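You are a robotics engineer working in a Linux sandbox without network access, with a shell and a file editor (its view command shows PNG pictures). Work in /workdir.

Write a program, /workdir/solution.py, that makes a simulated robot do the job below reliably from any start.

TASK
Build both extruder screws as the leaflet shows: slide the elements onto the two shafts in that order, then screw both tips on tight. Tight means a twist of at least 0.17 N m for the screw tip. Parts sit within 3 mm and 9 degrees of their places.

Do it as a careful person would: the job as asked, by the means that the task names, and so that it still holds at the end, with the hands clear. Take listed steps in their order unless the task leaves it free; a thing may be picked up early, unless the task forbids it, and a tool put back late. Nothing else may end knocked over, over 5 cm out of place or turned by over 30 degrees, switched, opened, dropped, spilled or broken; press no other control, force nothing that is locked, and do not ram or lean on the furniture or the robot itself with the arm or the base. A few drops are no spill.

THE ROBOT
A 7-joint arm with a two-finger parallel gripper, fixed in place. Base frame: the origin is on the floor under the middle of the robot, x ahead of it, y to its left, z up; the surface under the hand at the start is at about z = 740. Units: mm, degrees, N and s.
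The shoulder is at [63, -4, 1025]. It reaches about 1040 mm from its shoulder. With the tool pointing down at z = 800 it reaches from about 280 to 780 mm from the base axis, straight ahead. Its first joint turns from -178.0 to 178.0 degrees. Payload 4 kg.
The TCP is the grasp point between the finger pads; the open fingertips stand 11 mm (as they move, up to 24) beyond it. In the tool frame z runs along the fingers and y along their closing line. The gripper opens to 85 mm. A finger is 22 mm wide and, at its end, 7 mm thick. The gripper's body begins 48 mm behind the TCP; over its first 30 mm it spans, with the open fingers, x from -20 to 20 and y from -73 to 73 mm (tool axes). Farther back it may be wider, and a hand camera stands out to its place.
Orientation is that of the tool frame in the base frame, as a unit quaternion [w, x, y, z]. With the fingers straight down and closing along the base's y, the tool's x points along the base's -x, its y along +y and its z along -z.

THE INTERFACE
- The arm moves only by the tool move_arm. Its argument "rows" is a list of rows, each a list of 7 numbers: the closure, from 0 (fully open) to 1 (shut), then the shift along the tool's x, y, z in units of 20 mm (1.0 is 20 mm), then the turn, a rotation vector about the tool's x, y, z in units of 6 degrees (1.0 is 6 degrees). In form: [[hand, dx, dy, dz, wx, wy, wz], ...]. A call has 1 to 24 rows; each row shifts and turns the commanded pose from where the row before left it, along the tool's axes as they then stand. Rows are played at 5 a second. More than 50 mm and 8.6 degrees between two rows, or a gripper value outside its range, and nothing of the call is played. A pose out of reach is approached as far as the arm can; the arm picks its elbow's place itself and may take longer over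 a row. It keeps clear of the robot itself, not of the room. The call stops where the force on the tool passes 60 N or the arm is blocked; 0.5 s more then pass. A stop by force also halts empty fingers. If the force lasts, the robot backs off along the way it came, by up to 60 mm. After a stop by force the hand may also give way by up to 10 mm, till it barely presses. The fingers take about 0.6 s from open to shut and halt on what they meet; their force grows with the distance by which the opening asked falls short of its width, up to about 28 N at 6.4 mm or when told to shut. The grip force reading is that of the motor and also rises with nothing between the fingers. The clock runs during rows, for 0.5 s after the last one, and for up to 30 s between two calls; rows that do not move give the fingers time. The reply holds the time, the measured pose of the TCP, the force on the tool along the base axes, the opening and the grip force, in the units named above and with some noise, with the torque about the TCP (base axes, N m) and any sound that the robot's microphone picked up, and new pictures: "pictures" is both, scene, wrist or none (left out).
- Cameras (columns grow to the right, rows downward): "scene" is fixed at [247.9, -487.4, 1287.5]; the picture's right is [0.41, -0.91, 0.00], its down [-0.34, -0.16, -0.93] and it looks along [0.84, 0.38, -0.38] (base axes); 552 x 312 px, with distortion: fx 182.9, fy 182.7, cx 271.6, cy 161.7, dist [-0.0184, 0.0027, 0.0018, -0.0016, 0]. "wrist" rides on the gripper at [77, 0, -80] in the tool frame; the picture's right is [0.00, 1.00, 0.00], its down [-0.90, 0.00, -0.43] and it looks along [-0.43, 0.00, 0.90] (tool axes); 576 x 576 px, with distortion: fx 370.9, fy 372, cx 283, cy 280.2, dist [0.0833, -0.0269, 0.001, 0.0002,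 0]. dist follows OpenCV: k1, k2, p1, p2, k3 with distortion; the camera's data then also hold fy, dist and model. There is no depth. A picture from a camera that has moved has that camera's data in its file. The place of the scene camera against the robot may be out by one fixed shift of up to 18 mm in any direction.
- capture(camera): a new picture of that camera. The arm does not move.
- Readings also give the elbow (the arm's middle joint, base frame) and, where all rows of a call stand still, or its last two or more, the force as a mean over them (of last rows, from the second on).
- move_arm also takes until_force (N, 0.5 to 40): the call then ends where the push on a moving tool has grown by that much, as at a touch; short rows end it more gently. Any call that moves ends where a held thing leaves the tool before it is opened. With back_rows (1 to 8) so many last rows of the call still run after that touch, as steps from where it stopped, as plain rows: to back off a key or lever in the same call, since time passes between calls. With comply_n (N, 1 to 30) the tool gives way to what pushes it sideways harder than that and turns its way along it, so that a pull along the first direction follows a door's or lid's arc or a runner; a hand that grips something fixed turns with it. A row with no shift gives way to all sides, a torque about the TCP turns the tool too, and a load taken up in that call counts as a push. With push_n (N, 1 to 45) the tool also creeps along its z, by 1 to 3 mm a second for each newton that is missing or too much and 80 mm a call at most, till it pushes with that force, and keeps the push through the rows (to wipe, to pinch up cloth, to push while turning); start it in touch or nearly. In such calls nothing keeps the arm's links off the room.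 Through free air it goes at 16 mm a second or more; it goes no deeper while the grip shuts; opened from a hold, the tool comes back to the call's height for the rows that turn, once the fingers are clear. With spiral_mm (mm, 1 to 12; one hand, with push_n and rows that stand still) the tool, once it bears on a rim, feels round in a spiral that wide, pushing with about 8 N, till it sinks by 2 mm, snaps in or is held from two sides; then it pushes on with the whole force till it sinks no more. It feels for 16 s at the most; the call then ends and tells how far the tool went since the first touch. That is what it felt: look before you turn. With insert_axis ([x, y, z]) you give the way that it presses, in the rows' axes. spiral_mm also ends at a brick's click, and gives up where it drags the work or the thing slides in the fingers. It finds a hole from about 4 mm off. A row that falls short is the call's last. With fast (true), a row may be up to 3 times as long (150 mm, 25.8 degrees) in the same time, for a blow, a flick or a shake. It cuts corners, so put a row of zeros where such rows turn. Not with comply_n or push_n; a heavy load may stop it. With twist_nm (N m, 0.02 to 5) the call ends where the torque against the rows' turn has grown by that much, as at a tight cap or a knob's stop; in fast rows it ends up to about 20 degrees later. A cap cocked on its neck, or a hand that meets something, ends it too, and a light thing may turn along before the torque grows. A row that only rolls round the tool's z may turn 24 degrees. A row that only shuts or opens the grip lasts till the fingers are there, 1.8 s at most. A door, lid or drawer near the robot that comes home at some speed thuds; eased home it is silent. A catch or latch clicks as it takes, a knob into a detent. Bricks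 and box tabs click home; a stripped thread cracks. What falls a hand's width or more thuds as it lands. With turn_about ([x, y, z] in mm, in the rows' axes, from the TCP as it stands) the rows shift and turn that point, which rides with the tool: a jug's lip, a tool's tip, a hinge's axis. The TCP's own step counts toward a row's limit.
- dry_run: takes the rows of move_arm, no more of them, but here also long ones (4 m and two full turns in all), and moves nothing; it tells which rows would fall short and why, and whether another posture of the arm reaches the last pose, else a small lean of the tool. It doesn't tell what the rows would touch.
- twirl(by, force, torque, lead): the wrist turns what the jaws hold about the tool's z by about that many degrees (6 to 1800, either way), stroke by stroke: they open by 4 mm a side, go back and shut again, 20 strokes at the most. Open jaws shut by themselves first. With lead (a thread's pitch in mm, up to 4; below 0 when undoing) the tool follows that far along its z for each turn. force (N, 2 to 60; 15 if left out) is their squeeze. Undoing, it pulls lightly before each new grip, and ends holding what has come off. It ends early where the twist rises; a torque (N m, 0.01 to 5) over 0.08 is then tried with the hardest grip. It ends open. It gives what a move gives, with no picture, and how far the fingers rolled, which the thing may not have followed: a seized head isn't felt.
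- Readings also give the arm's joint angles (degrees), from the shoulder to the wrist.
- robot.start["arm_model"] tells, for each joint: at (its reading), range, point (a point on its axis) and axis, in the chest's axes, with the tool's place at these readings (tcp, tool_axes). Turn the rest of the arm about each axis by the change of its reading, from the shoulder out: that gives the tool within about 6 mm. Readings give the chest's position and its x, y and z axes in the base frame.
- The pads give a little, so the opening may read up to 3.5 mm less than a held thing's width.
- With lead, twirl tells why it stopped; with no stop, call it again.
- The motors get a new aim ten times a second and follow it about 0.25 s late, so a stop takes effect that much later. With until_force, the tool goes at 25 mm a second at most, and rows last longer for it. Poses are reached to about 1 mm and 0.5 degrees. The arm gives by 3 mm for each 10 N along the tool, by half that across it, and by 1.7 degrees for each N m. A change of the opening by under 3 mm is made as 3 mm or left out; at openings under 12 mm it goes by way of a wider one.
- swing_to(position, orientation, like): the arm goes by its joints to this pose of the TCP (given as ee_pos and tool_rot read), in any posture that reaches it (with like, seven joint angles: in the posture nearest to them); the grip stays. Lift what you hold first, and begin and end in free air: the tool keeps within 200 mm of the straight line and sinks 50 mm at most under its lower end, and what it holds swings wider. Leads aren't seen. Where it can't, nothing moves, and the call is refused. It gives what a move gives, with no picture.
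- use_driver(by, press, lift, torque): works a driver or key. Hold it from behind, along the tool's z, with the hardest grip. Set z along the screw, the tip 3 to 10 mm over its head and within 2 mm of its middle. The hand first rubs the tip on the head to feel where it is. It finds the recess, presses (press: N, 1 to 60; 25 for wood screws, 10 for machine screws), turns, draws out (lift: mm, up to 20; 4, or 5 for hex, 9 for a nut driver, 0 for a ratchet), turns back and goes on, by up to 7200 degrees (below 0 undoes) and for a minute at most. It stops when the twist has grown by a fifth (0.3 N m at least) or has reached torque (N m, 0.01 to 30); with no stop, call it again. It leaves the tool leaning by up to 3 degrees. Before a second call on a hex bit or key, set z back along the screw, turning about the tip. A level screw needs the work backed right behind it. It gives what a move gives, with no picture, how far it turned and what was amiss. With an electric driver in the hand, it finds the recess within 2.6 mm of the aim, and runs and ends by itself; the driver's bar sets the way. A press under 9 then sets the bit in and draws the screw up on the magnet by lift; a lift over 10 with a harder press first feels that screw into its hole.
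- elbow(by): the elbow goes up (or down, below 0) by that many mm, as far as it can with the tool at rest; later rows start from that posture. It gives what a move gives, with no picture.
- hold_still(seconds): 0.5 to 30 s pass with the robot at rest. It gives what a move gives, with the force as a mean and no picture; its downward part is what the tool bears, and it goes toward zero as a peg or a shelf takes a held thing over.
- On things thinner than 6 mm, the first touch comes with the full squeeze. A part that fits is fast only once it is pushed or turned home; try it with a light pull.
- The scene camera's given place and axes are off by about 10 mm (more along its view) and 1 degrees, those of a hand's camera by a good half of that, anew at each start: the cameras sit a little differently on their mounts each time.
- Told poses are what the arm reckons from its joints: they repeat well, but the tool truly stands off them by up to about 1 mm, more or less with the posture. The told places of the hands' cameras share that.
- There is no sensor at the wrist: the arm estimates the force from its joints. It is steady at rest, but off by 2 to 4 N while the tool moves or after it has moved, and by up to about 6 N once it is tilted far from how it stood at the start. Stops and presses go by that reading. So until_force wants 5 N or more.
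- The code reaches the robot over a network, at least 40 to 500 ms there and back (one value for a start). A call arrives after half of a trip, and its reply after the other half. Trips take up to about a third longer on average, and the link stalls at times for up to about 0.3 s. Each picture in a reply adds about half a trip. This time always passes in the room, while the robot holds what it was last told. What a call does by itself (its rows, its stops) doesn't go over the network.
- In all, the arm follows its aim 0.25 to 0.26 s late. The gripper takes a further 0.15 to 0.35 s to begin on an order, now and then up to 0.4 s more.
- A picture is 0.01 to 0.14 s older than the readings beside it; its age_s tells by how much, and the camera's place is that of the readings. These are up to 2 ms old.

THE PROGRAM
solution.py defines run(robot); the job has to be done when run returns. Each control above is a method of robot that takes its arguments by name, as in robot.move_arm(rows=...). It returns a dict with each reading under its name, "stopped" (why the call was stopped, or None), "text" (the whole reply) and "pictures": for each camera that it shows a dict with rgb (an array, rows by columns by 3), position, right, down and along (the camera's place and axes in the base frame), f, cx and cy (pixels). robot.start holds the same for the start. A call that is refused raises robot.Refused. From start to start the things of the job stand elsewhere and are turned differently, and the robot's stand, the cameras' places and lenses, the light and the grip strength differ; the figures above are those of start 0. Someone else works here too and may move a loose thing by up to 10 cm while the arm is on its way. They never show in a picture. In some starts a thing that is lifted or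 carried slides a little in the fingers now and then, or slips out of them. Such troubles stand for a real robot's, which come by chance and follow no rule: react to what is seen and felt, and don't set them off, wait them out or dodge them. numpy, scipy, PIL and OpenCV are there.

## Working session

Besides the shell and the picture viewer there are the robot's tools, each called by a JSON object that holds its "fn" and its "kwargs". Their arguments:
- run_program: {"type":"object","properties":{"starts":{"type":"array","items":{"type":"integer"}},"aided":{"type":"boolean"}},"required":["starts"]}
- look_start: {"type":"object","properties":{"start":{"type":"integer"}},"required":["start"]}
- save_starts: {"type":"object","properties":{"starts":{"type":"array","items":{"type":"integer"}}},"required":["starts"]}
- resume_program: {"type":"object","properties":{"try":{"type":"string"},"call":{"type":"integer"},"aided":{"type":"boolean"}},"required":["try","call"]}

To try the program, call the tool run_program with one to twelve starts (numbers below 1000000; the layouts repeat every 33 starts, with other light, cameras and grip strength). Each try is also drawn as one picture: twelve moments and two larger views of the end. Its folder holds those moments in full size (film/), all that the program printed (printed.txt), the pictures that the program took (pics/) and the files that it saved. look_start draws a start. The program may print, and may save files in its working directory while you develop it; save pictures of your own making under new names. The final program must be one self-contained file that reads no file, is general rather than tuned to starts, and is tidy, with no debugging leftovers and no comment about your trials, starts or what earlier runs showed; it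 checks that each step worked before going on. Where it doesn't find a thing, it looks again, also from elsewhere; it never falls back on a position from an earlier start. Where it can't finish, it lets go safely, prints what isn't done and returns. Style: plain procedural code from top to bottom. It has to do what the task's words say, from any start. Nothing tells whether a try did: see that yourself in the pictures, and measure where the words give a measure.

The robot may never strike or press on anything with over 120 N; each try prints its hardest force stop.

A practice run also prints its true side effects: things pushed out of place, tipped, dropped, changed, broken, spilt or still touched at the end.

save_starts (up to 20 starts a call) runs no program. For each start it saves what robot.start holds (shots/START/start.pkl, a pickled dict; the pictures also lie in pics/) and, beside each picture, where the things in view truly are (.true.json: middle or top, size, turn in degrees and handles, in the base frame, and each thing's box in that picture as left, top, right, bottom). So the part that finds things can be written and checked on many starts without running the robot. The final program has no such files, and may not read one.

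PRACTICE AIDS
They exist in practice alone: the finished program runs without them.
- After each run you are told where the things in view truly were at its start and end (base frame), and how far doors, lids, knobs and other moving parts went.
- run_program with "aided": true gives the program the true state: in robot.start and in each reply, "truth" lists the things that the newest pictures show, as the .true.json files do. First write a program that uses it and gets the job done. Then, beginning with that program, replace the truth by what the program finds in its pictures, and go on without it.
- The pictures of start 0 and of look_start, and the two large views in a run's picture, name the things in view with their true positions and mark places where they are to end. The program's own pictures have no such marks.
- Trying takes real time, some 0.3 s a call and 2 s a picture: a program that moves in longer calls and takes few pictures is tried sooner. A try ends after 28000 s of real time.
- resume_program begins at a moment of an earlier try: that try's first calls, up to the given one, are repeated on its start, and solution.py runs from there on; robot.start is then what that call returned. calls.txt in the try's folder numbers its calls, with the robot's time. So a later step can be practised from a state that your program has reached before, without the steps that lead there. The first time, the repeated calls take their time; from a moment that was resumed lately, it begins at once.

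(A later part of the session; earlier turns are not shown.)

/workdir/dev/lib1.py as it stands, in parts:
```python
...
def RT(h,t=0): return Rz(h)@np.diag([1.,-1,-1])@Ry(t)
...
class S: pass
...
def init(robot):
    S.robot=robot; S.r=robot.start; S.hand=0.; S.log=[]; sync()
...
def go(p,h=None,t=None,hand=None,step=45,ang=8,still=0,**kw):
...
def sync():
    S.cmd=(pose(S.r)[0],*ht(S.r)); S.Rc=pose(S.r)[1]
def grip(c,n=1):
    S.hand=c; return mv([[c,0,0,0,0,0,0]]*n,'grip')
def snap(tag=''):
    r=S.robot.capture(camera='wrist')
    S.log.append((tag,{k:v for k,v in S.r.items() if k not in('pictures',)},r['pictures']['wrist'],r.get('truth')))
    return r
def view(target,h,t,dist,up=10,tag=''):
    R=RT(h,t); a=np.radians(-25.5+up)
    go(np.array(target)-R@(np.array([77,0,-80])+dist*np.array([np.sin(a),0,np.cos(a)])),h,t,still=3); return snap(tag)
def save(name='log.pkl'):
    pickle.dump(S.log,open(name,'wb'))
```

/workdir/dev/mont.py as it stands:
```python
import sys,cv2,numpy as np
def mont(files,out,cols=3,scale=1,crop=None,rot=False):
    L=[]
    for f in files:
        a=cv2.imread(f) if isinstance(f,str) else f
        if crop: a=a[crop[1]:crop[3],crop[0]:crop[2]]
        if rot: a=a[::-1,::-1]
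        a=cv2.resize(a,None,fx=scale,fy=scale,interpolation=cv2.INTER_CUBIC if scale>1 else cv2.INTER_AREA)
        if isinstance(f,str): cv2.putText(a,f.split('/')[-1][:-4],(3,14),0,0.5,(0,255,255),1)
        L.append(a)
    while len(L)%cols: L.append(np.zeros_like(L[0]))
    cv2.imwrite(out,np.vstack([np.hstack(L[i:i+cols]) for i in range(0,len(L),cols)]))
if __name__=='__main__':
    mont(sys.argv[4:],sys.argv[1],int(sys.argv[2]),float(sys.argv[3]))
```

{"fn": "run_program", "kwargs": {"starts": [0,23,32], "aided": true}}

```text
start 0: the program ran to its end; ended at 30 s after 22 calls; force stops 0; side effects: none; picture: runs/014_start0/film.png
truly, at the start (base frame, mm): conveying element middle [577.0, 146.0, 753.0], turned -73.0 degrees; kneading block middle [509.0, 79.0, 750.0], turned 66.0 degrees; reverse element middle [558.0, 296.0, 747.0], turned 42.0 degrees; conveying element middle [617.0, 392.0, 753.0], turned 20.0 degrees; mixing element middle [772.0, 278.0, 748.0], turned -178.0 degrees; kneading block middle [715.0, 39.0, 750.0], turned -53.0 degrees; conveying element middle [658.0, 181.0, 753.0], turned -160.0 degrees; conveying element middle [758.0, -195.0, 753.0], turned -96.0 degrees; kneading block middle [712.0, -46.0, 750.0], turned 178.0 degrees; reverse element middle [612.0, -364.0, 747.0], turned 12.0 degrees; conveying element middle [682.0, -113.0, 753.0], turned 168.0 degrees; mixing element middle [455.0, -29.0, 748.0], turned -31.0 degrees; kneading block middle [513.0, -117.0, 750.0], turned -150.0 degrees; conveying element middle [695.0, -184.0, 753.0], turned -19.0 degrees; screw tip middle [722.0, 174.0, 754.0], turned -36.0 degrees; screw tip middle [419.0, -172.0, 754.0], turned 140.0 degrees
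truly, at the end (base frame, mm): conveying element middle [577.0, 146.0, 753.0], turned -73.0 degrees; kneading block middle [509.0, 79.0, 750.0], turned 66.0 degrees; reverse element middle [558.0, 296.0, 747.0], turned 42.0 degrees; conveying element middle [617.0, 392.0, 753.0], turned 20.0 degrees; mixing element middle [772.0, 278.0, 748.0], turned -178.0 degrees; kneading block middle [715.0, 39.0, 750.0], turned -53.0 degrees; conveying element middle [658.0, 181.0, 753.0], turned -160.0 degrees; conveying element middle [758.0, -195.0, 753.0], turned -96.0 degrees; kneading block middle [712.0, -46.0, 750.0], turned 178.0 degrees; reverse element middle [612.0, -364.0, 747.0], turned 12.0 degrees; conveying element middle [682.0, -113.0, 753.0], turned 168.0 degrees; mixing element middle [455.0, -29.0, 748.0], turned -31.0 degrees; kneading block middle [513.0, -117.0, 750.0], turned -150.0 degrees; conveying element middle [695.0, -184.0, 753.0], turned -19.0 degrees; screw tip middle [722.0, 174.0, 754.0], turned -36.0 degrees; screw tip middle [419.0, -172.0, 754.0], turned 140.0 degrees
swing t 6.9 [219.4, 219.5, 1060.5] [53.8 18. ] F [1.5, -2.8, -0.6] T [0.49, 0.23, 0.03] w 85.1 0.1 [ 24 -19 -19 120 -11  60  15] None []
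shut t 29.7 [410.4, 389.2, 1054.4] [48. 25.] F [0.7, -0.8, -0.3] T [0.16, 0.17, 0.21] w 0.0 22.5 [ 39  14 -11  95   4  47  -3] None ['mean force: [0.76, -0.76, -0.29]']

start 23: the program ran to its end; ended at 34 s after 22 calls; force stops 0; side effects: none; picture: runs/014_start23/film.png
truly, at the start (base frame, mm): conveying element middle [456.0, -62.0, 753.0], turned 149.0 degrees; kneading block middle [653.0, -400.0, 750.0], turned 27.0 degrees; reverse element middle [558.0, -131.0, 747.0], turned -119.0 degrees; conveying element middle [612.0, -180.0, 753.0], turned -86.0 degrees; mixing element middle [337.0, -185.0, 748.0], turned -178.0 degrees; kneading block middle [687.0, -293.0, 750.0], turned 140.0 degrees; conveying element middle [400.0, -331.0, 753.0], turned 49.0 degrees; conveying element middle [396.0, -526.0, 753.0], turned -7.0 degrees; kneading block middle [554.0, -506.0, 750.0], turned -71.0 degrees; reverse element middle [267.0, -315.0, 747.0], turned -120.0 degrees; conveying element middle [328.0, -341.0, 753.0], turned -119.0 degrees; mixing element middle [242.0, -697.0, 748.0], turned 63.0 degrees; kneading block middle [414.0, -624.0, 750.0], turned -179.0 degrees; conveying element middle [576.0, -397.0, 753.0], turned -79.0 degrees; screw tip middle [526.0, -230.0, 754.0], turned 133.0 degrees; screw tip middle [465.0, -456.0, 754.0], turned -59.0 degrees
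truly, at the end (base frame, mm): conveying element middle [456.0, -62.0, 753.0], turned 149.0 degrees; kneading block middle [653.0, -400.0, 750.0], turned 27.0 degrees; reverse element middle [558.0, -131.0, 747.0], turned -119.0 degrees; conveying element middle [612.0, -180.0, 753.0], turned -86.0 degrees; mixing element middle [337.0, -185.0, 748.0], turned -178.0 degrees; kneading block middle [687.0, -293.0, 750.0], turned 140.0 degrees; conveying element middle [400.0, -331.0, 753.0], turned 49.0 degrees; conveying element middle [396.0, -526.0, 753.0], turned -7.0 degrees; kneading block middle [554.0, -506.0, 750.0], turned -71.0 degrees; reverse element middle [267.0, -315.0, 747.0], turned -120.0 degrees; conveying element middle [328.0, -341.0, 753.0], turned -119.0 degrees; mixing element middle [242.0, -697.0, 748.0], turned 63.0 degrees; kneading block middle [414.0, -624.0, 750.0], turned -179.0 degrees; conveying element middle [576.0, -397.0, 753.0], turned -79.0 degrees; screw tip middle [526.0, -230.0, 754.0], turned 133.0 degrees; screw tip middle [465.0, -456.0, 754.0], turned -59.0 degrees
swing t 8.2 [219.8, -219.7, 1060.3] [-54.1  18.3] F [-0.3, -0.1, 0.4] T [0.09, 0.11, 0.18] w 85.3 0.0 [-74 -19 -13 121  -7  59  10] None []
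BAD t 31.5 [421.7, -374.1, 1054.1] [-45.6  24.6] F [-0.5, -1.0, -1.1] T [-0.1, -0.28, -0.03] w 85.3 0.1 [-176  -38  -88   94  -56   70   47] None ['out of reach, approached as far as the arm can: row 5 (row 5: joint 1 at its end (1 is at the shoulder); short by 18.0 mm and 2.0 degrees)']
shut t 34.1 [421.6, -373.9, 1053.5] [-46.1  24.6] F [-0.1, -0.2, -0.3] T [-0.14, -0.15, 0.01] w 0.0 23.1 [-175  -38  -88   94  -56   70   47] None ['mean force: [-0.09, -0.28, -0.55]']

start 32: the program ran to its end; ended at 30 s after 22 calls; force stops 0; side effects: none; picture: runs/014_start32/film.png
truly, at the start (base frame, mm): conveying element middle [708.0, 66.0, 753.0], turned -135.0 degrees; kneading block middle [520.0, 356.0, 750.0], turned -124.0 degrees; reverse element middle [694.0, 315.0, 747.0], turned -23.0 degrees; conveying element middle [530.0, 45.0, 753.0], turned 137.0 degrees; mixing element middle [817.0, 89.0, 748.0], turned -66.0 degrees; kneading block middle [685.0, 248.0, 750.0], turned -29.0 degrees; conveying element middle [850.0, 268.0, 753.0], turned 115.0 degrees; conveying element middle [653.0, -211.0, 753.0], turned -163.0 degrees; kneading block middle [571.0, -123.0, 750.0], turned -139.0 degrees; reverse element middle [525.0, 196.0, 747.0], turned -120.0 degrees; conveying element middle [772.0, 4.0, 753.0], turned -145.0 degrees; mixing element middle [508.0, -234.0, 748.0], turned 113.0 degrees; kneading block middle [831.0, -261.0, 750.0], turned 60.0 degrees; conveying element middle [623.0, -334.0, 753.0], turned 108.0 degrees; screw tip middle [468.0, 84.0, 754.0], turned 24.0 degrees; screw tip middle [687.0, -156.0, 754.0], turned -57.0 degrees
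truly, at the end (base frame, mm): kneading block middle [520.0, 356.0, 750.0], turned -124.0 degrees; reverse element middle [694.0, 315.0, 747.0], turned -23.0 degrees; conveying element middle [530.0, 45.0, 753.0], turned 137.0 degrees; kneading block middle [685.0, 248.0, 750.0], turned -29.0 degrees; conveying element middle [653.0, -211.0, 753.0], turned -163.0 degrees; kneading block middle [571.0, -123.0, 750.0], turned -139.0 degrees; reverse element middle [525.0, 196.0, 747.0], turned -120.0 degrees; mixing element middle [508.0, -234.0, 748.0], turned 113.0 degrees; kneading block middle [831.0, -261.0, 750.0], turned 60.0 degrees; conveying element middle [623.0, -334.0, 753.0], turned 108.0 degrees; screw tip middle [468.0, 84.0, 754.0], turned 24.0 degrees
swing t 8.3 [219.9, -219.4, 1059.8] [-54.2  18.1] F [-2.4, -1.2, 0.1] T [0.31, -0.37, 0.15] w 85.3 0.1 [-74 -18 -13 121  -7  59  10] None []
BAD t 28.1 [420.4, -375.0, 1054.4] [-46.2  25.2] F [-1.1, -0.6, -0.3] T [0.04, -0.14, -0.06] w 85.3 0.0 [-175  -38  -88   95  -56   70   47] None ['out of reach, approached as far as the arm can: row 5 (row 5: joint 1 at its end (1 is at the shoulder); short by 17.0 mm and 2.0 degrees)']
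shut t 30.1 [420.6, -374.8, 1054.2] [-46.2  25.1] F [-1.1, -0.7, -0.3] T [0.06, -0.12, -0.06] w 0.0 19.1 [-175  -38  -88   95  -56   70   47] None ['mean force: [-1.15, -0.61, -0.32]']
```

```bash
cd /workdir; cat > dev/e_survey.py <<'E'
def camgo(az,rad,z,t,swing=False):
    R=RT(az,t); c=np.array([60+rad*np.cos(np.radians(az)),rad*np.sin(np.radians(az)),z])
    p=c-R@np.array([77,0,-80.])
    if swing:
        q=Ro.from_matrix(R).as_quat()
        S.r=S.robot.swing_to(position=p.tolist(),orientation=[q[3],q[0],q[1],q[2]],like=[az,15,0,80,0,85,0]); sync()
    go(p,az,t,still=2)
    J.append(np.round(S.r['joint angles']).astype(int).tolist()[:3])
    if S.r['stopped'] or 'out of reach' in S.r['text']: _show('BAD')
    snap(('survey',az,rad))
_show=show
J=[]
def show(tag=''): pass
def run(robot):
    init(robot)
    S.log.append(('start',{k:v for k,v in S.r.items() if k!='pictures'},S.r['pictures']['wrist'],S.r.get('truth')))
    sg=1 if S.r['ee_pos'][1]>0 else -1
    for i,az in enumerate((54,27,0,-27,-54)): camgo(az*sg,500,1160,0,i==0)
    for az in (-48,-24,0,24,48): camgo(az*sg,600,1160,25)
    grip(1,3); open('info.txt','w').write(str(J)+' %s\n'%S.r['gripper_force'])
    save()
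E
cat dev/lib1.py dev/e_survey.py > solution.py
```

```text
(no output)
```

{"fn": "run_program", "kwargs": {"starts": [23,32,21], "aided": true}}

```text
start 23: the program ran to its end; ended at 35 s after 22 calls; force stops 0; side effects: none; picture: runs/015_start23/film.png
truly, at the start (base frame, mm): conveying element middle [456.0, -62.0, 753.0], turned 149.0 degrees; kneading block middle [653.0, -400.0, 750.0], turned 27.0 degrees; reverse element middle [558.0, -131.0, 747.0], turned -119.0 degrees; conveying element middle [612.0, -180.0, 753.0], turned -86.0 degrees; mixing element middle [337.0, -185.0, 748.0], turned -178.0 degrees; kneading block middle [687.0, -293.0, 750.0], turned 140.0 degrees; conveying element middle [400.0, -331.0, 753.0], turned 49.0 degrees; conveying element middle [396.0, -526.0, 753.0], turned -7.0 degrees; kneading block middle [554.0, -506.0, 750.0], turned -71.0 degrees; reverse element middle [267.0, -315.0, 747.0], turned -120.0 degrees; conveying element middle [328.0, -341.0, 753.0], turned -119.0 degrees; mixing element middle [242.0, -697.0, 748.0], turned 63.0 degrees; kneading block middle [414.0, -624.0, 750.0], turned -179.0 degrees; conveying element middle [576.0, -397.0, 753.0], turned -79.0 degrees; screw tip middle [526.0, -230.0, 754.0], turned 133.0 degrees; screw tip middle [465.0, -456.0, 754.0], turned -59.0 degrees
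truly, at the end (base frame, mm): conveying element middle [456.0, -62.0, 753.0], turned 149.0 degrees; kneading block middle [653.0, -400.0, 750.0], turned 27.0 degrees; reverse element middle [558.0, -131.0, 747.0], turned -119.0 degrees; conveying element middle [612.0, -180.0, 753.0], turned -86.0 degrees; mixing element middle [337.0, -185.0, 748.0], turned -178.0 degrees; kneading block middle [687.0, -293.0, 750.0], turned 140.0 degrees; conveying element middle [400.0, -331.0, 753.0], turned 49.0 degrees; conveying element middle [396.0, -526.0, 753.0], turned -7.0 degrees; kneading block middle [554.0, -506.0, 750.0], turned -71.0 degrees; reverse element middle [267.0, -315.0, 747.0], turned -120.0 degrees; conveying element middle [328.0, -341.0, 753.0], turned -119.0 degrees; mixing element middle [242.0, -697.0, 748.0], turned 63.0 degrees; kneading block middle [414.0, -624.0, 750.0], turned -179.0 degrees; conveying element middle [576.0, -397.0, 753.0], turned -79.0 degrees; screw tip middle [526.0, -230.0, 754.0], turned 133.0 degrees; screw tip middle [465.0, -456.0, 754.0], turned -59.0 degrees

start 32: the program ran to its end; ended at 30 s after 22 calls; force stops 0; side effects: none; picture: runs/015_start32/film.png
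truly, at the start (base frame, mm): conveying element middle [708.0, 66.0, 753.0], turned -135.0 degrees; kneading block middle [520.0, 356.0, 750.0], turned -124.0 degrees; reverse element middle [694.0, 315.0, 747.0], turned -23.0 degrees; conveying element middle [530.0, 45.0, 753.0], turned 137.0 degrees; mixing element middle [817.0, 89.0, 748.0], turned -66.0 degrees; kneading block middle [685.0, 248.0, 750.0], turned -29.0 degrees; conveying element middle [850.0, 268.0, 753.0], turned 115.0 degrees; conveying element middle [653.0, -211.0, 753.0], turned -163.0 degrees; kneading block middle [571.0, -123.0, 750.0], turned -139.0 degrees; reverse element middle [525.0, 196.0, 747.0], turned -120.0 degrees; conveying element middle [772.0, 4.0, 753.0], turned -145.0 degrees; mixing element middle [508.0, -234.0, 748.0], turned 113.0 degrees; kneading block middle [831.0, -261.0, 750.0], turned 60.0 degrees; conveying element middle [623.0, -334.0, 753.0], turned 108.0 degrees; screw tip middle [468.0, 84.0, 754.0], turned 24.0 degrees; screw tip middle [687.0, -156.0, 754.0], turned -57.0 degrees
truly, at the end (base frame, mm): conveying element middle [708.0, 66.0, 753.0], turned -135.0 degrees; kneading block middle [520.0, 356.0, 750.0], turned -124.0 degrees; reverse element middle [694.0, 315.0, 747.0], turned -23.0 degrees; conveying element middle [530.0, 45.0, 753.0], turned 137.0 degrees; mixing element middle [817.0, 89.0, 748.0], turned -66.0 degrees; kneading block middle [685.0, 248.0, 750.0], turned -29.0 degrees; conveying element middle [850.0, 268.0, 753.0], turned 115.0 degrees; conveying element middle [653.0, -211.0, 753.0], turned -163.0 degrees; kneading block middle [571.0, -123.0, 750.0], turned -139.0 degrees; reverse element middle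 [525.0, 196.0, 747.0], turned -120.0 degrees; mixing element middle [508.0, -234.0, 748.0], turned 113.0 degrees; conveying element middle [623.0, -334.0, 753.0], turned 108.0 degrees; screw tip middle [468.0, 84.0, 754.0], turned 24.0 degrees

start 21: the program ran to its end; ended at 34 s after 22 calls; force stops 0; side effects: none; picture: runs/015_start21/film.png
truly, at the start (base frame, mm): conveying element middle [487.0, 607.0, 753.0], turned 29.0 degrees; kneading block middle [384.0, 282.0, 750.0], turned 173.0 degrees; reverse element middle [652.0, 402.0, 747.0], turned 5.0 degrees; conveying element middle [459.0, 294.0, 753.0], turned 138.0 degrees; kneading block middle [632.0, 499.0, 750.0], turned 23.0 degrees; conveying element middle [414.0, 447.0, 753.0], turned 69.0 degrees; conveying element middle [512.0, 47.0, 753.0], turned 64.0 degrees; kneading block middle [702.0, -24.0, 750.0], turned -44.0 degrees; reverse element middle [669.0, 166.0, 747.0], turned 102.0 degrees; conveying element middle [584.0, -16.0, 753.0], turned -78.0 degrees; mixing element middle [450.0, -64.0, 748.0], turned 118.0 degrees; kneading block middle [480.0, 220.0, 750.0], turned 120.0 degrees; conveying element middle [719.0, 229.0, 753.0], turned -28.0 degrees; screw tip middle [733.0, 373.0, 754.0], turned -139.0 degrees; screw tip middle [375.0, 96.0, 754.0], turned 88.0 degrees
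truly, at the end (base frame, mm): conveying element middle [487.0, 607.0, 753.0], turned 29.0 degrees; kneading block middle [384.0, 282.0, 750.0], turned 173.0 degrees; reverse element middle [652.0, 402.0, 747.0], turned 5.0 degrees; conveying element middle [459.0, 294.0, 753.0], turned 138.0 degrees; mixing element middle [627.0, 567.0, 748.0], turned 158.0 degrees; kneading block middle [632.0, 499.0, 750.0], turned 23.0 degrees; conveying element middle [414.0, 447.0, 753.0], turned 69.0 degrees; conveying element middle [512.0, 47.0, 753.0], turned 64.0 degrees; kneading block middle [702.0, -24.0, 750.0], turned -44.0 degrees; reverse element middle [669.0, 166.0, 747.0], turned 102.0 degrees; conveying element middle [584.0, -16.0, 753.0], turned -78.0 degrees; mixing element middle [450.0, -64.0, 748.0], turned 118.0 degrees; kneading block middle [480.0, 220.0, 750.0], turned 120.0 degrees; conveying element middle [719.0, 229.0, 753.0], turned -28.0 degrees; screw tip middle [733.0, 373.0, 754.0], turned -139.0 degrees; screw tip middle [375.0, 96.0, 754.0], turned 88.0 degrees
```

```bash
cd /workdir; cat runs/015*/info.txt; python3 dev/mont.py v.png 4 0.7 runs/015_start23/pics/*wrist.png
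```

```text
[[54, 15, 1], [35, 15, 12], [16, 15, 22], [-3, 16, 33], [-22, 18, 45], [-20, 20, 40], [-1, 19, 33], [16, 18, 23], [34, 18, 14], [50, 18, 4]] 17.9
[[-52, 15, 3], [-33, 16, -8], [-15, 17, -21], [5, 18, -31], [24, 20, -43], [22, 22, -38], [2, 21, -31], [-15, 20, -21], [-34, 19, -14], [-51, 18, -4]] 23.9
[[-54, 15, 0], [-35, 16, -11], [-16, 17, -21], [4, 18, -31], [24, 20, -43], [22, 22, -38], [2, 21, -31], [-16, 20, -22], [-34, 19, -14], [-51, 19, -4]] 18.5
```

View /workdir/v.png

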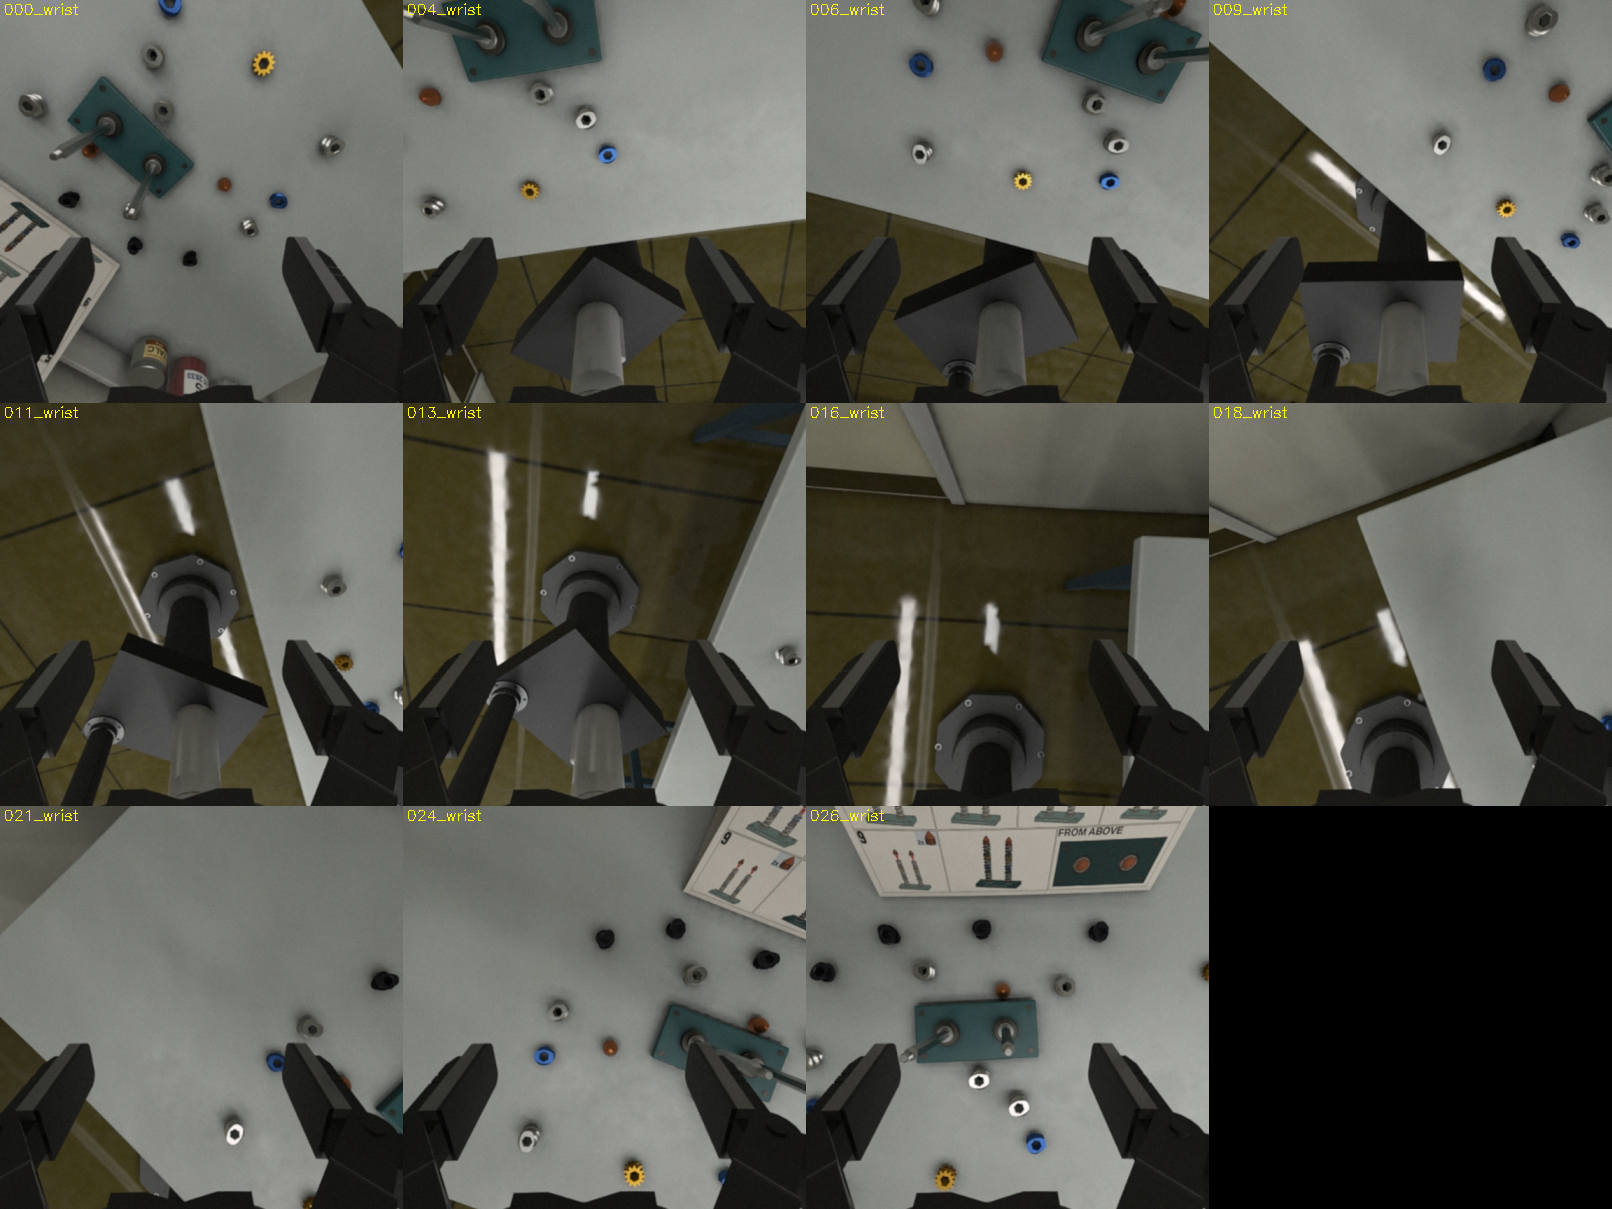

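```bash
cd /workdir; python3 dev/mont.py v.png 7 0.4 $(for s in $(seq 0 32); do echo shots/$s/pics/000_wrist.png; done)
```

```text
(no output)
```

View /workdir/v.png

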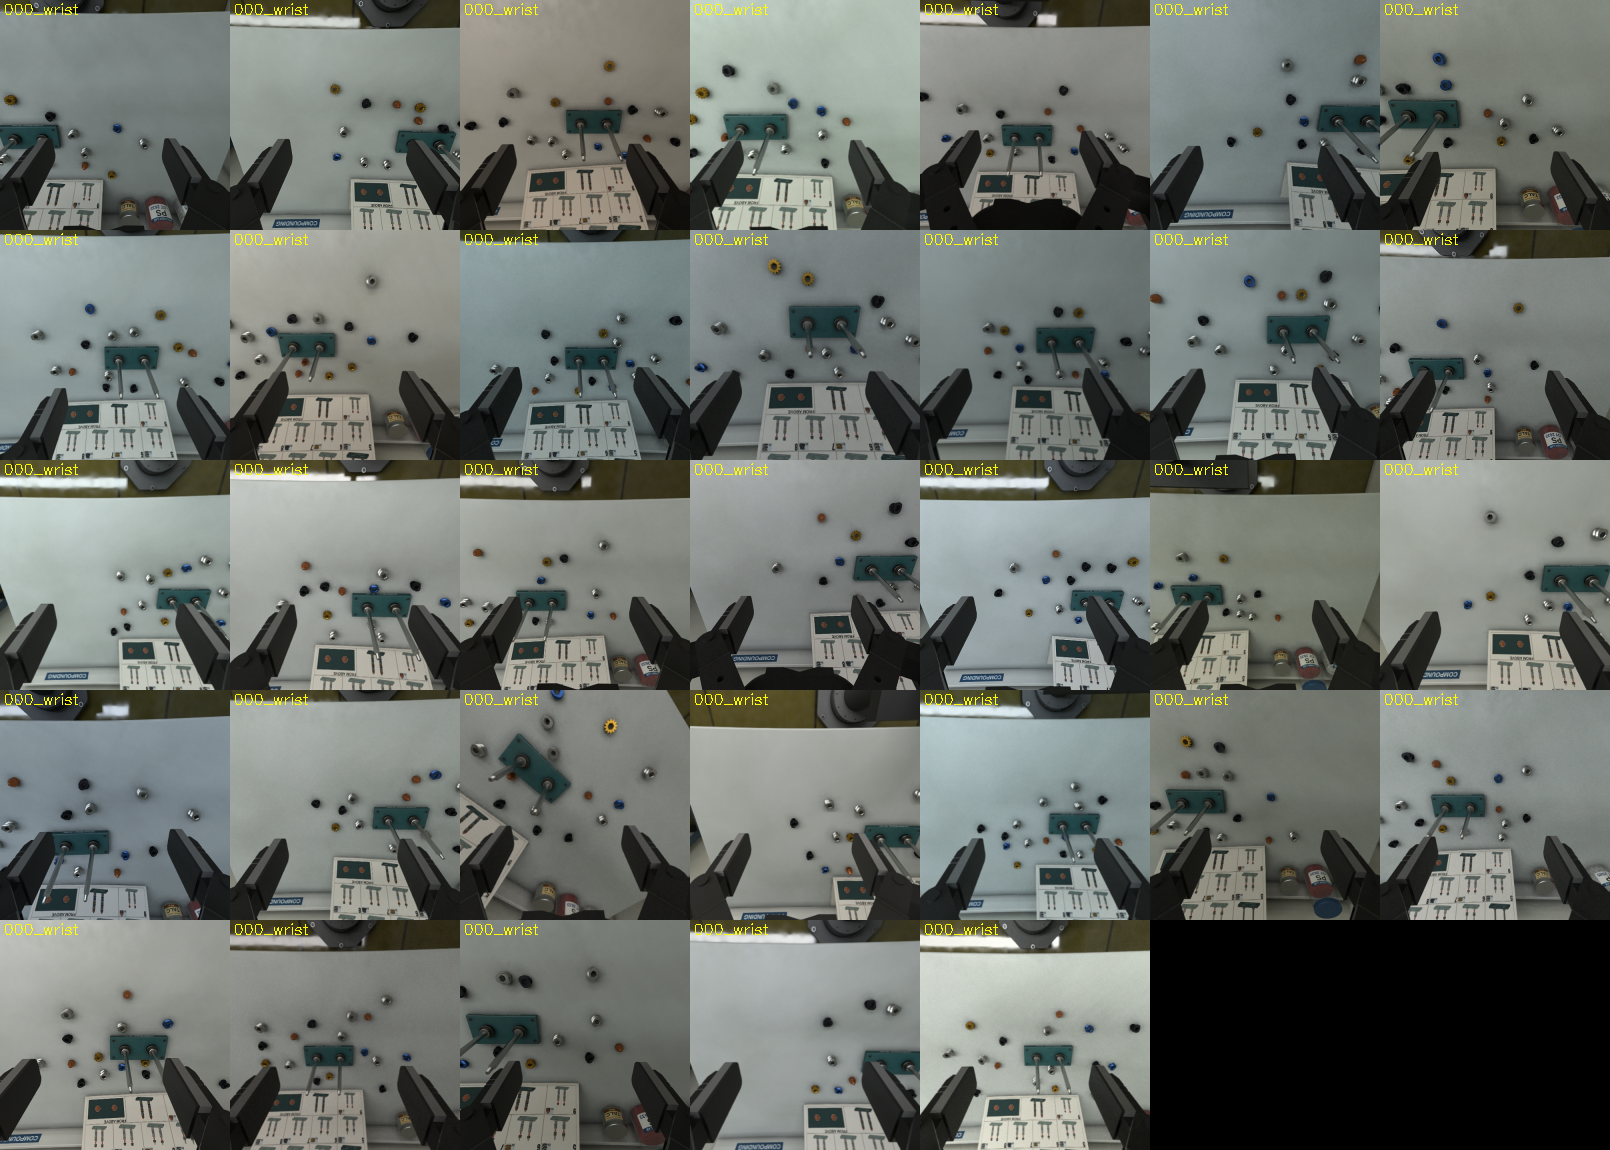

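```bash
mkdir -p /workdir/src; cd /workdir; cat > src/a_head.py <<'E'
"""Builds the two extruder screws: threads the elements onto the shafts, then screws the tips on."""
from types import SimpleNamespace

import cv2
import numpy as np
from scipy.optimize import least_squares
from scipy.spatial.transform import Rotation

# The job, as the leaflet shows it: every step is done on both shafts.
ORDER = ["conveying", "kneading", "reverse", "conveying", "mixing", "kneading", "conveying"]
HEIGHT = {"conveying": 26.0, "kneading": 20.0, "reverse": 14.0, "mixing": 16.0, "tip": 28.0}
RADIUS = {"conveying": 14.5, "kneading": 14.5, "reverse": 14.5, "mixing": 14.5, "tip": 12.0}

# The stand. Its own axes run away from the robot and along the plate to the left.
TABLE_Z, PLATE_Z, SEAT_Z, SHAFT_TOP_Z = 740.0, 756.0, 776.0, 934.0
PLATE_HALF = np.array([45.0, 95.0])
PLATE_SCREWS = np.array([[-33.0, -83.0], [-33.0, 83.0], [33.0, -83.0], [33.0, 83.0]])
SHAFTS = np.array([[0.0, 45.0], [0.0, -45.0]])

# The robot.
SHOULDER = np.array([60.0, 0.0, 1025.0])
UPPER_ARM, FOREARM, WRIST_TO_TCP = 420.8, 314.4, 309.5
FULL_OPENING = 85.0


class Trouble(Exception):
    """A step that could not be done."""


E
cat > src/b_geo.py <<'E'
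# ---------------------------------------------------------------- geometry

def wrap(angle, period=360.0):
    return (angle + period / 2) % period - period / 2


def direction(angle):
    """Level unit vector(s) at that many degrees from the base's x."""
    a = np.radians(angle)
    return np.stack([np.cos(a), np.sin(a)], -1)


def azimuth(point):
    return np.degrees(np.arctan2(point[1] - SHOULDER[1], point[0] - SHOULDER[0]))


def at_height(xy, z):
    xy = np.asarray(xy, float)
    return np.concatenate([xy[..., :2], np.broadcast_to(z, xy.shape[:-1])[..., None]], -1)


def from_frame(frame, uv):
    """Base x, y of points given in a level frame (x, y, heading)."""
    uv = np.asarray(uv, float)
    return frame[:2] + uv[..., :1] * direction(frame[2]) + uv[..., 1:2] * direction(frame[2] + 90)


def into_frame(frame, xy):
    d = np.asarray(xy, float)[..., :2] - frame[:2]
    return np.stack([d @ direction(frame[2]), d @ direction(frame[2] + 90)], -1)


def tool_axes(heading, tilt):
    """The tool's axes with its camera side toward heading and the fingers swung that way by tilt."""
    c, s = direction(heading)
    ct, st = direction(tilt)
    return np.array([[c * ct, s, c * st], [s * ct, -c, s * st], [st, 0.0, -ct]])


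def measured_axes(reading):
    q = reading["tool_rot"]
    return Rotation.from_quat([q[1], q[2], q[3], q[0]]).as_matrix()


E
cat > src/c_cam.py <<'E'
# ---------------------------------------------------------------- the hand's camera

def make_view(picture, reading):
    """A picture with the camera's told place and the state of the hand."""
    u, _, vt = np.linalg.svd(np.array([picture["right"], picture["down"], picture["along"]]).T)
    return SimpleNamespace(
        rgb=np.asarray(picture["rgb"], np.float32), place=np.array(picture["position"], float), axes=u @ vt,
        focal=np.array([picture["f"], picture.get("fy", picture["f"])]),
        middle=np.array([picture["cx"], picture["cy"]]), dist=picture.get("dist", [0.0] * 5),
        tcp=np.array(reading["ee_pos"], float), tool=measured_axes(reading), width=reading["width"])


def take_view(w):
    return make_view(w.robot.capture(camera="wrist")["pictures"]["wrist"], w.reading)


def camera_pose(view, mount):
    """The camera's place and axes, corrected by how it sits on its mount (shift, then turn)."""
    turn = Rotation.from_rotvec(mount[3:], degrees=True).as_matrix()
    return view.place + view.axes @ mount[:3], view.axes @ turn


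def project(view, mount, points):
    place, axes = camera_pose(view, mount)
    q = (points - place) @ axes
    depth = np.maximum(q[..., 2], 1.0)
    x, y = np.clip(q[..., 0] / depth, -1.3, 1.3), np.clip(q[..., 1] / depth, -1.3, 1.3)
    k1, k2, p1, p2, k3 = view.dist
    r2 = x * x + y * y
    gain = 1 + r2 * (k1 + r2 * (k2 + r2 * k3))
    bent = [x * gain + 2 * p1 * x * y + p2 * (r2 + 2 * x * x), y * gain + p1 * (r2 + 2 * y * y) + 2 * p2 * x * y]
    return np.stack(bent, -1) * view.focal + view.middle


def sample(image, pixels):
    pixels = pixels.astype(np.float32)
    return cv2.remap(image, pixels[..., 0], pixels[..., 1], cv2.INTER_LINEAR)


def level_grid(middle, z, half, step):
    """Points of a level square; rows run along the base's x and columns along its y."""
    ticks = np.arange(-half, half + step / 2, step)
    return at_height(np.stack(np.meshgrid(middle[0] + ticks, middle[1] + ticks, indexing="ij"), -1), z)


def box_corners(xs, ys, zs):
    return np.array([[x, y, z] for x in xs for y in ys for z in zs], float)


def blot(mask, pixels):
    cv2.fillConvexPoly(mask, cv2.convexHull(np.round(pixels).astype(np.int32)), 0)


def fingertip_z(opening):
    """How far the fingertips stand beyond the TCP."""
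    return np.interp(opening, [0, 30, 50, 70, 85], [24.5, 24.0, 22.0, 17.0, 11.0])


def open_sight(view, mount):
    """Mask of the pixels that the robot's own hand does not hide."""
    mask = np.zeros(view.rgb.shape[:2], np.float32)
    mask[2:-2, 2:-2] = 1
    inner, tip = view.width / 2, fingertip_z(view.width)
    for side in (-1, 1):
        pad = box_corners((-13, 13), (side * (inner - 2), side * (inner + 11)), (tip + 2, tip - 40))
        link = box_corners((-17, 17), (side * (inner + 2), side * (inner + 30)), (tip - 30, tip - 50))
        knuckle = box_corners((-22, 22), (side * (inner - 1), side * 75), (tip - 42, -75))
        for solid in (np.vstack([pad, link]), knuckle):
            blot(mask, project(view, mount, view.tcp + solid @ view.tool.T))
    blot(mask, project(view, mount, view.tcp + box_corners((-22, 22), (-75, 75), (-44, -78)) @ view.tool.T))
    return mask


def table_colour(view):
    """The colour of the bench top, which fills most of the picture's upper half."""
    pixels = view.rgb[:view.rgb.shape[0] // 2:4, ::4].reshape(-1, 3)
    light = pixels.sum(1)
    return np.median(pixels[light > 0.6 * np.percentile(light, 85)], axis=0)


E
cat > src/d_move.py <<'E'
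# ---------------------------------------------------------------- moving

def adopt_measured_pose(w):
    """Takes the measured pose as the commanded one, as the robot does after a stop."""
    w.place, w.axes = np.array(w.reading["ee_pos"], float), measured_axes(w.reading)
    heading = np.degrees(np.arctan2(w.axes[0, 1], -w.axes[1, 1]))
    rough = w.reading["joint angles"][6] + azimuth(w.place)
    w.heading = rough + wrap(heading - rough)
    w.tilt = np.degrees(np.arctan2(w.axes[2, 0], -w.axes[2, 2]))


def move(w, place, heading=None, tilt=None, step=45.0, settle=0, **options):
    """Moves the tool in a straight line. Tells whether it got there without a stop."""
    heading = w.heading if heading is None else heading
    tilt = w.tilt if tilt is None else tilt
    shift = np.asarray(place, float) - w.place
    turn = np.array([heading - w.heading, tilt - w.tilt])
    count = int(max(1, np.ceil(np.linalg.norm(shift) / step), np.ceil(np.linalg.norm(turn) / 7.5)))
    rows, axes = [], w.axes
    for i in range(1, count + 1):
        following = tool_axes(*(np.array([w.heading, w.tilt]) + turn * i / count))
        spin = Rotation.from_matrix(axes.T @ following).as_rotvec(degrees=True)
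        rows.append([w.closure, *(axes.T @ shift / count / 20).tolist(), *(spin / 6).tolist()])
        axes = following
    rows += [[w.closure, 0, 0, 0, 0, 0, 0]] * settle
    for first in range(0, len(rows), 24):
        w.reading = w.robot.move_arm(rows=rows[first:first + 24], **options)
        if w.reading["stopped"] or "out of reach" in w.reading["text"]:
            adopt_measured_pose(w)
            return False
    w.place, w.axes, w.heading, w.tilt = w.place + shift, axes, heading, tilt
    return True


def set_opening(w, opening):
    w.closure = float(1 - opening / FULL_OPENING)
    w.reading = w.robot.move_arm(rows=[[w.closure, 0, 0, 0, 0, 0, 0]] * 2)


def swing(w, place, heading, tilt):
    """Goes by the joints to a pose in free air, ending with the elbow up."""
    q = Rotation.from_matrix(tool_axes(heading, tilt)).as_quat()
    toward = azimuth(place - WRIST_TO_TCP * tool_axes(heading, tilt)[:, 2])
    w.reading = w.robot.swing_to(position=[float(v) for v in place], orientation=[float(q[i]) for i in (3, 0, 1, 2)],
                                 like=[float(toward), 15, 0, 80, 0, 85 - float(tilt), float(heading - toward)])
    adopt_measured_pose(w)


def tcp_for_camera(w, camera_place, heading, tilt):
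    return camera_place - tool_axes(heading, tilt) @ w.camera_in_tool


E
cat > src/e_stand.py <<'E'
# ---------------------------------------------------------------- the stand

def teal_mask(rgb, white):
    r, g, b = np.moveaxis(cv2.GaussianBlur(rgb, (0, 0), 1.0) / white + 0.02, -1, 0)
    return ((r < 0.72 * g) & (b > 0.8 * g) & (b < 1.3 * g) & (g > 0.12)).astype(np.uint8)


def spot_plate(w, view):
    """The level frame of the largest teal patch that could be the plate, and whether it is all in view."""
    place, axes = camera_pose(view, w.mount)
    grid = level_grid(place + axes[:, 2] * (PLATE_Z - place[2]) / axes[2, 2], PLATE_Z, 600, 2.0)
    teal = teal_mask(sample(view.rgb, project(view, w.mount, grid)), table_colour(view))
    teal = cv2.morphologyEx(teal, cv2.MORPH_OPEN, np.ones((3, 3), np.uint8))
    teal = cv2.morphologyEx(teal, cv2.MORPH_CLOSE, np.ones((15, 15), np.uint8))
    count, labels = cv2.connectedComponents(teal)
    patches = [grid[labels == i][:, :2] for i in range(1, count)]
    patches = [p for p in patches if 500 < len(p) < 7000]
    if not patches:
        return None, False
    nearest = min(patches, key=lambda p: np.linalg.norm(p.mean(0) - SHOULDER[:2]))
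    middle, size, angle = cv2.minAreaRect(nearest.astype(np.float32))
    heading = angle if size[0] < size[1] else angle + 90
    heading = azimuth(middle) + wrap(heading - azimuth(middle), 180)
    whole = np.all(np.abs(np.sort(size) - 2 * PLATE_HALF - 6) < 20)
    return np.array([*middle, heading]), whole


def peak(scores):
    """Row, column (to a fraction of a cell) and value of the highest score; None if it lies on the border."""
    i, j = np.unravel_index(np.argmax(scores), scores.shape)
    if not (0 < i < scores.shape[0] - 1 and 0 < j < scores.shape[1] - 1):
        return None
    fraction = [(a - c) / (2 * (a + c - 2 * b) - 1e-9) for a, b, c in (scores[i - 1:i + 2, j], scores[i, j - 1:j + 2])]
    return np.array([i, j]) + fraction, scores[i, j]


def find_plate_screws(w, view, reach):
    """Pixels of the plate's corner screws that show within reach (mm) of where they are expected."""
    step, found = 0.4, {}
    rim = np.linalg.norm(level_grid((0, 0), 0, 6.0, step), axis=-1)
    template = np.clip(4.5 - rim, 0, 1).astype(np.float32)
    sight = open_sight(view, w.mount)
    for index, screw in enumerate(from_frame(w.stand, PLATE_SCREWS)):
        grid = level_grid(screw, PLATE_Z + 1, 6.0 + reach, step)
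        pixels = project(view, w.mount, grid)
        patch = sample(view.rgb, pixels)
        redness = (patch[..., 0] - patch[..., 1]) / (patch.sum(-1) + 10)
        best = peak(cv2.matchTemplate(redness, template, cv2.TM_CCOEFF_NORMED))
        if best is not None and best[1] > 0.75 and sample(sight, pixels).min() > 0.5:
            found[index] = project(view, w.mount, at_height(screw + best[0] * step - reach, PLATE_Z + 1))
    return found


def fit_stand(w, views, reach):
    """Fits the stand's place and the camera's seat on its mount to the plate's screws in all views."""
    sightings = [(view, find_plate_screws(w, view, reach)) for view in views]
    sightings = [(view, list(found), np.array(list(found.values()))) for view, found in sightings if len(found) > 1]
    if not sightings:
        return 0

    def misfit(x):
        screws = at_height(from_frame(x[6:9], PLATE_SCREWS), PLATE_Z + 1 + x[9])
        errors = [(project(view, x[:6], screws[which]) - pixels).ravel() for view, which, pixels in sightings]
        return np.concatenate(errors + [x[:3] / 12, x[3:6] / 1.5, x[9:] / 2])

    fit = least_squares(misfit, np.r_[w.mount, w.stand, 0.0], loss="soft_l1", f_scale=0.7)
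    w.mount, w.stand, w.rise = fit.x[:6], fit.x[6:9], fit.x[9]
    return int(np.sum(np.abs(fit.fun[:-7]).reshape(-1, 2).max(1) < 2))


E
cat > dev/t3.py <<'E'
import pickle,glob,sys
src=''.join(open(f).read() for f in sorted(glob.glob('src/[a-e]_*.py'))); exec(src)
sys.path.insert(0,'dev'); from mont import mont
for s in range(33):
    d=pickle.load(open(f'shots/{s}/start.pkl','rb'))
    v=make_view(d['pictures']['wrist'],d)
    w=SimpleNamespace(mount=np.zeros(6))
    f,wh=spot_plate(w,v); print(s,np.round(f),wh,np.round(table_colour(v)))
E
python3 dev/t3.py
```

```text
0 [585.  -1.   0.] True [122. 132. 130.]
1 [639.   5.   0.] True [147. 155. 148.]
2 [587. -54.   1.] True [139. 135. 124.]
3 [585.  48.   0.] True [174. 187. 176.]
4 [574. 148.   0.] True [138. 139. 134.]
5 [591. 144.   0.] True [124. 136. 136.]
6 [650. -52.   1.] True [124. 129. 119.]
7 [654. -45.   0.] True [146. 159. 158.]
8 [588.  -1.   2.] True [154. 155. 145.]
9 [634. -44.   0.] True [123. 139. 140.]
10 [534. 100.  -0.] True [120. 129. 129.]
11 [582.  -1.   0.] True [114. 124. 123.]
12 [534. -10.   0.] True [124. 136. 135.]
13 [632.  46.  -0.] True [128. 135. 131.]
14 [637.  10.   0.] True [177. 190. 185.]
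15 [685.   9.  -0.] True [169. 174. 168.]
16 [629.  10.   0.] False [142. 146. 138.]
17 [533.  46.   0.] True [142. 147. 145.]
18 [630. -52.   1.] True [160. 173. 175.]
19 [534.   2.  -0.] True [124. 130. 117.]
20 [545.  15.   0.] True [156. 161. 153.]
21 [585. 252.   2.] True [127. 140. 147.]
22 [641.  53.  -0.] True [152. 158. 153.]
23 [ 448. -387.  -45.] True [125. 128. 122.]
24 [534. -14.  -0.] True [160. 164. 157.]
25 [593.  -0.   1.] True [152. 169. 171.]
26 [532.   6.  -0.] True [112. 116. 108.]
27 [543. -53.  -0.] True [137. 145. 142.]
28 [630. -59.   0.] True [157. 160. 153.]
29 [637. -49.   0.] True [124. 126. 121.]
30 [586.  54.   0.] True [111. 115. 109.]
31 [580.  48.  -0.] True [161. 167. 165.]
32 [640.  51.  -0.] True [192. 200. 189.]
```

```bash
cd /workdir; cat >> src/d_move.py <<'E'
def look_from_above(w, target, heading=None, height=420.0, by_joints=False):
    """A view with a point of the bench in the middle of the part that the fingers leave free."""
    out = np.linalg.norm(target[:2] - SHOULDER[:2])
    camera = SHOULDER[:2] + direction(azimuth(target)) * np.clip(out, 470, 620)
    heading = azimuth(target) if heading is None else heading
    tilt = 9.5 + np.degrees(np.arctan2((target[:2] - camera) @ direction(heading), height))
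    place = tcp_for_camera(w, at_height(camera, TABLE_Z + height), heading, tilt)
    if by_joints:
        swing(w, place, heading, tilt)
    move(w, place, heading, tilt, settle=2)
    return take_view(w)


def look_along(w, target, heading, tilt, above_axis, tcp_z):
    """A view with the target that many degrees above the camera's axis."""
    slant = np.radians(tilt - 25.5 + above_axis)
    place = tcp_for_camera(w, target, heading, tilt)
    place += np.r_[-np.tan(slant) * direction(heading), 1.0] * (tcp_z - place[2])
    move(w, place, heading, tilt, settle=2)
    return take_view(w)


E
cat > dev/tail_log.py <<'E'
import pickle
LOG=[]
class Spy:
    def __init__(s,robot): s.r=robot; s.start=robot.start; s.Refused=robot.Refused; s.truth=robot.start.get('truth'); s.n=0
    def __getattr__(s,name):
        f=getattr(s.r,name)
        def g(**kw):
            r=f(**kw); s.n+=1
            if r.get('truth') is not None and (name=='capture'): s.truth=r['truth']
            if name!='capture':
                ex=[l for l in r['text'].split('\n') if l.split(':')[0] not in ('time','ee_pos','tool_rot','ft_force','ft_torque','width','gripper_force','joint angles','elbow','chest position','chest axes',"joints allow a turn about the tool's z of",'mean force')]
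                TR.write('%d %s t%s %s F%s T%s w%s g%s j%s %s %s %s\n'%(s.n,name,r.get('time'),r.get('ee_pos'),r.get('ft_force'),r.get('ft_torque'),r.get('width'),r.get('gripper_force'),np.round(r.get('joint angles',[0])).astype(int).tolist(),{k:v for k,v in kw.items() if k not in('rows','position','orientation','like')} or '',r.get('stopped') or '',ex or '')); TR.flush()
            return r
        return g
_take_view=take_view
def take_view(w):
    import sys
    v=_take_view(w); d=dict(vars(v)); d['rgb']=d['rgb'].astype(np.uint8)
    f=sys._getframe(1); tag=[]
    while f and len(tag)<3: tag.append(f.f_code.co_name); f=f.f_back
    d.update(tag=tag,truth=w.robot.truth,n=w.robot.n,mount=np.array(w.mount),stand=getattr(w,'stand',None),joints=w.reading['joint angles'])
    TR.write('%d VIEW %d %s\n'%(w.robot.n,len(LOG),tag))
    LOG.append(d); v.index=len(LOG)-1; return v
def save_log():
    for d in LOG: d['rgb']=None
    pickle.dump(LOG,open('log.pkl','wb'))
E
cat > dev/e_survey2.py <<'E'
def run(robot):
    global TR
    TR=open('trace.txt','w')
    w=SimpleNamespace(robot=Spy(robot),reading=robot.start,mount=np.zeros(6),closure=0.)
    adopt_measured_pose(w)
    v=make_view(robot.start['pictures']['wrist'],robot.start)
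    w.camera_in_tool=(v.place-v.tcp)@v.tool
    w.stand,_=spot_plate(w,v)
    views=[look_from_above(w,w.stand[:2],by_joints=True)]
    w.stand,whole=spot_plate(w,views[0])
    for uv in [(-140,0),(-140,260),(130,260),(130,0),(130,-260),(-140,-260)]:
        views.append(look_from_above(w,from_frame(w.stand,uv)))
    for dh,t,ab in [(-85,25,10),(-45,0,15),(0,10,-5),(0,35,15),(45,0,15),(85,25,10)]:
        views.append(look_along(w,at_height(w.stand[:2],PLATE_Z),w.stand[2]+dh,t,ab,975))
    n=[fit_stand(w,views[:1],12),fit_stand(w,views,12),fit_stand(w,views,4),fit_stand(w,views,3)]
    set_opening(w,0)
    TR.write('%s %s %s %.1f\n'%(n,np.round(w.stand,2),np.round(w.mount,2),w.rise)); TR.close()
    save_log()
E
cat src/[a-e]_*.py dev/tail_log.py dev/e_survey2.py > solution.py
```

```text
(no output)
```

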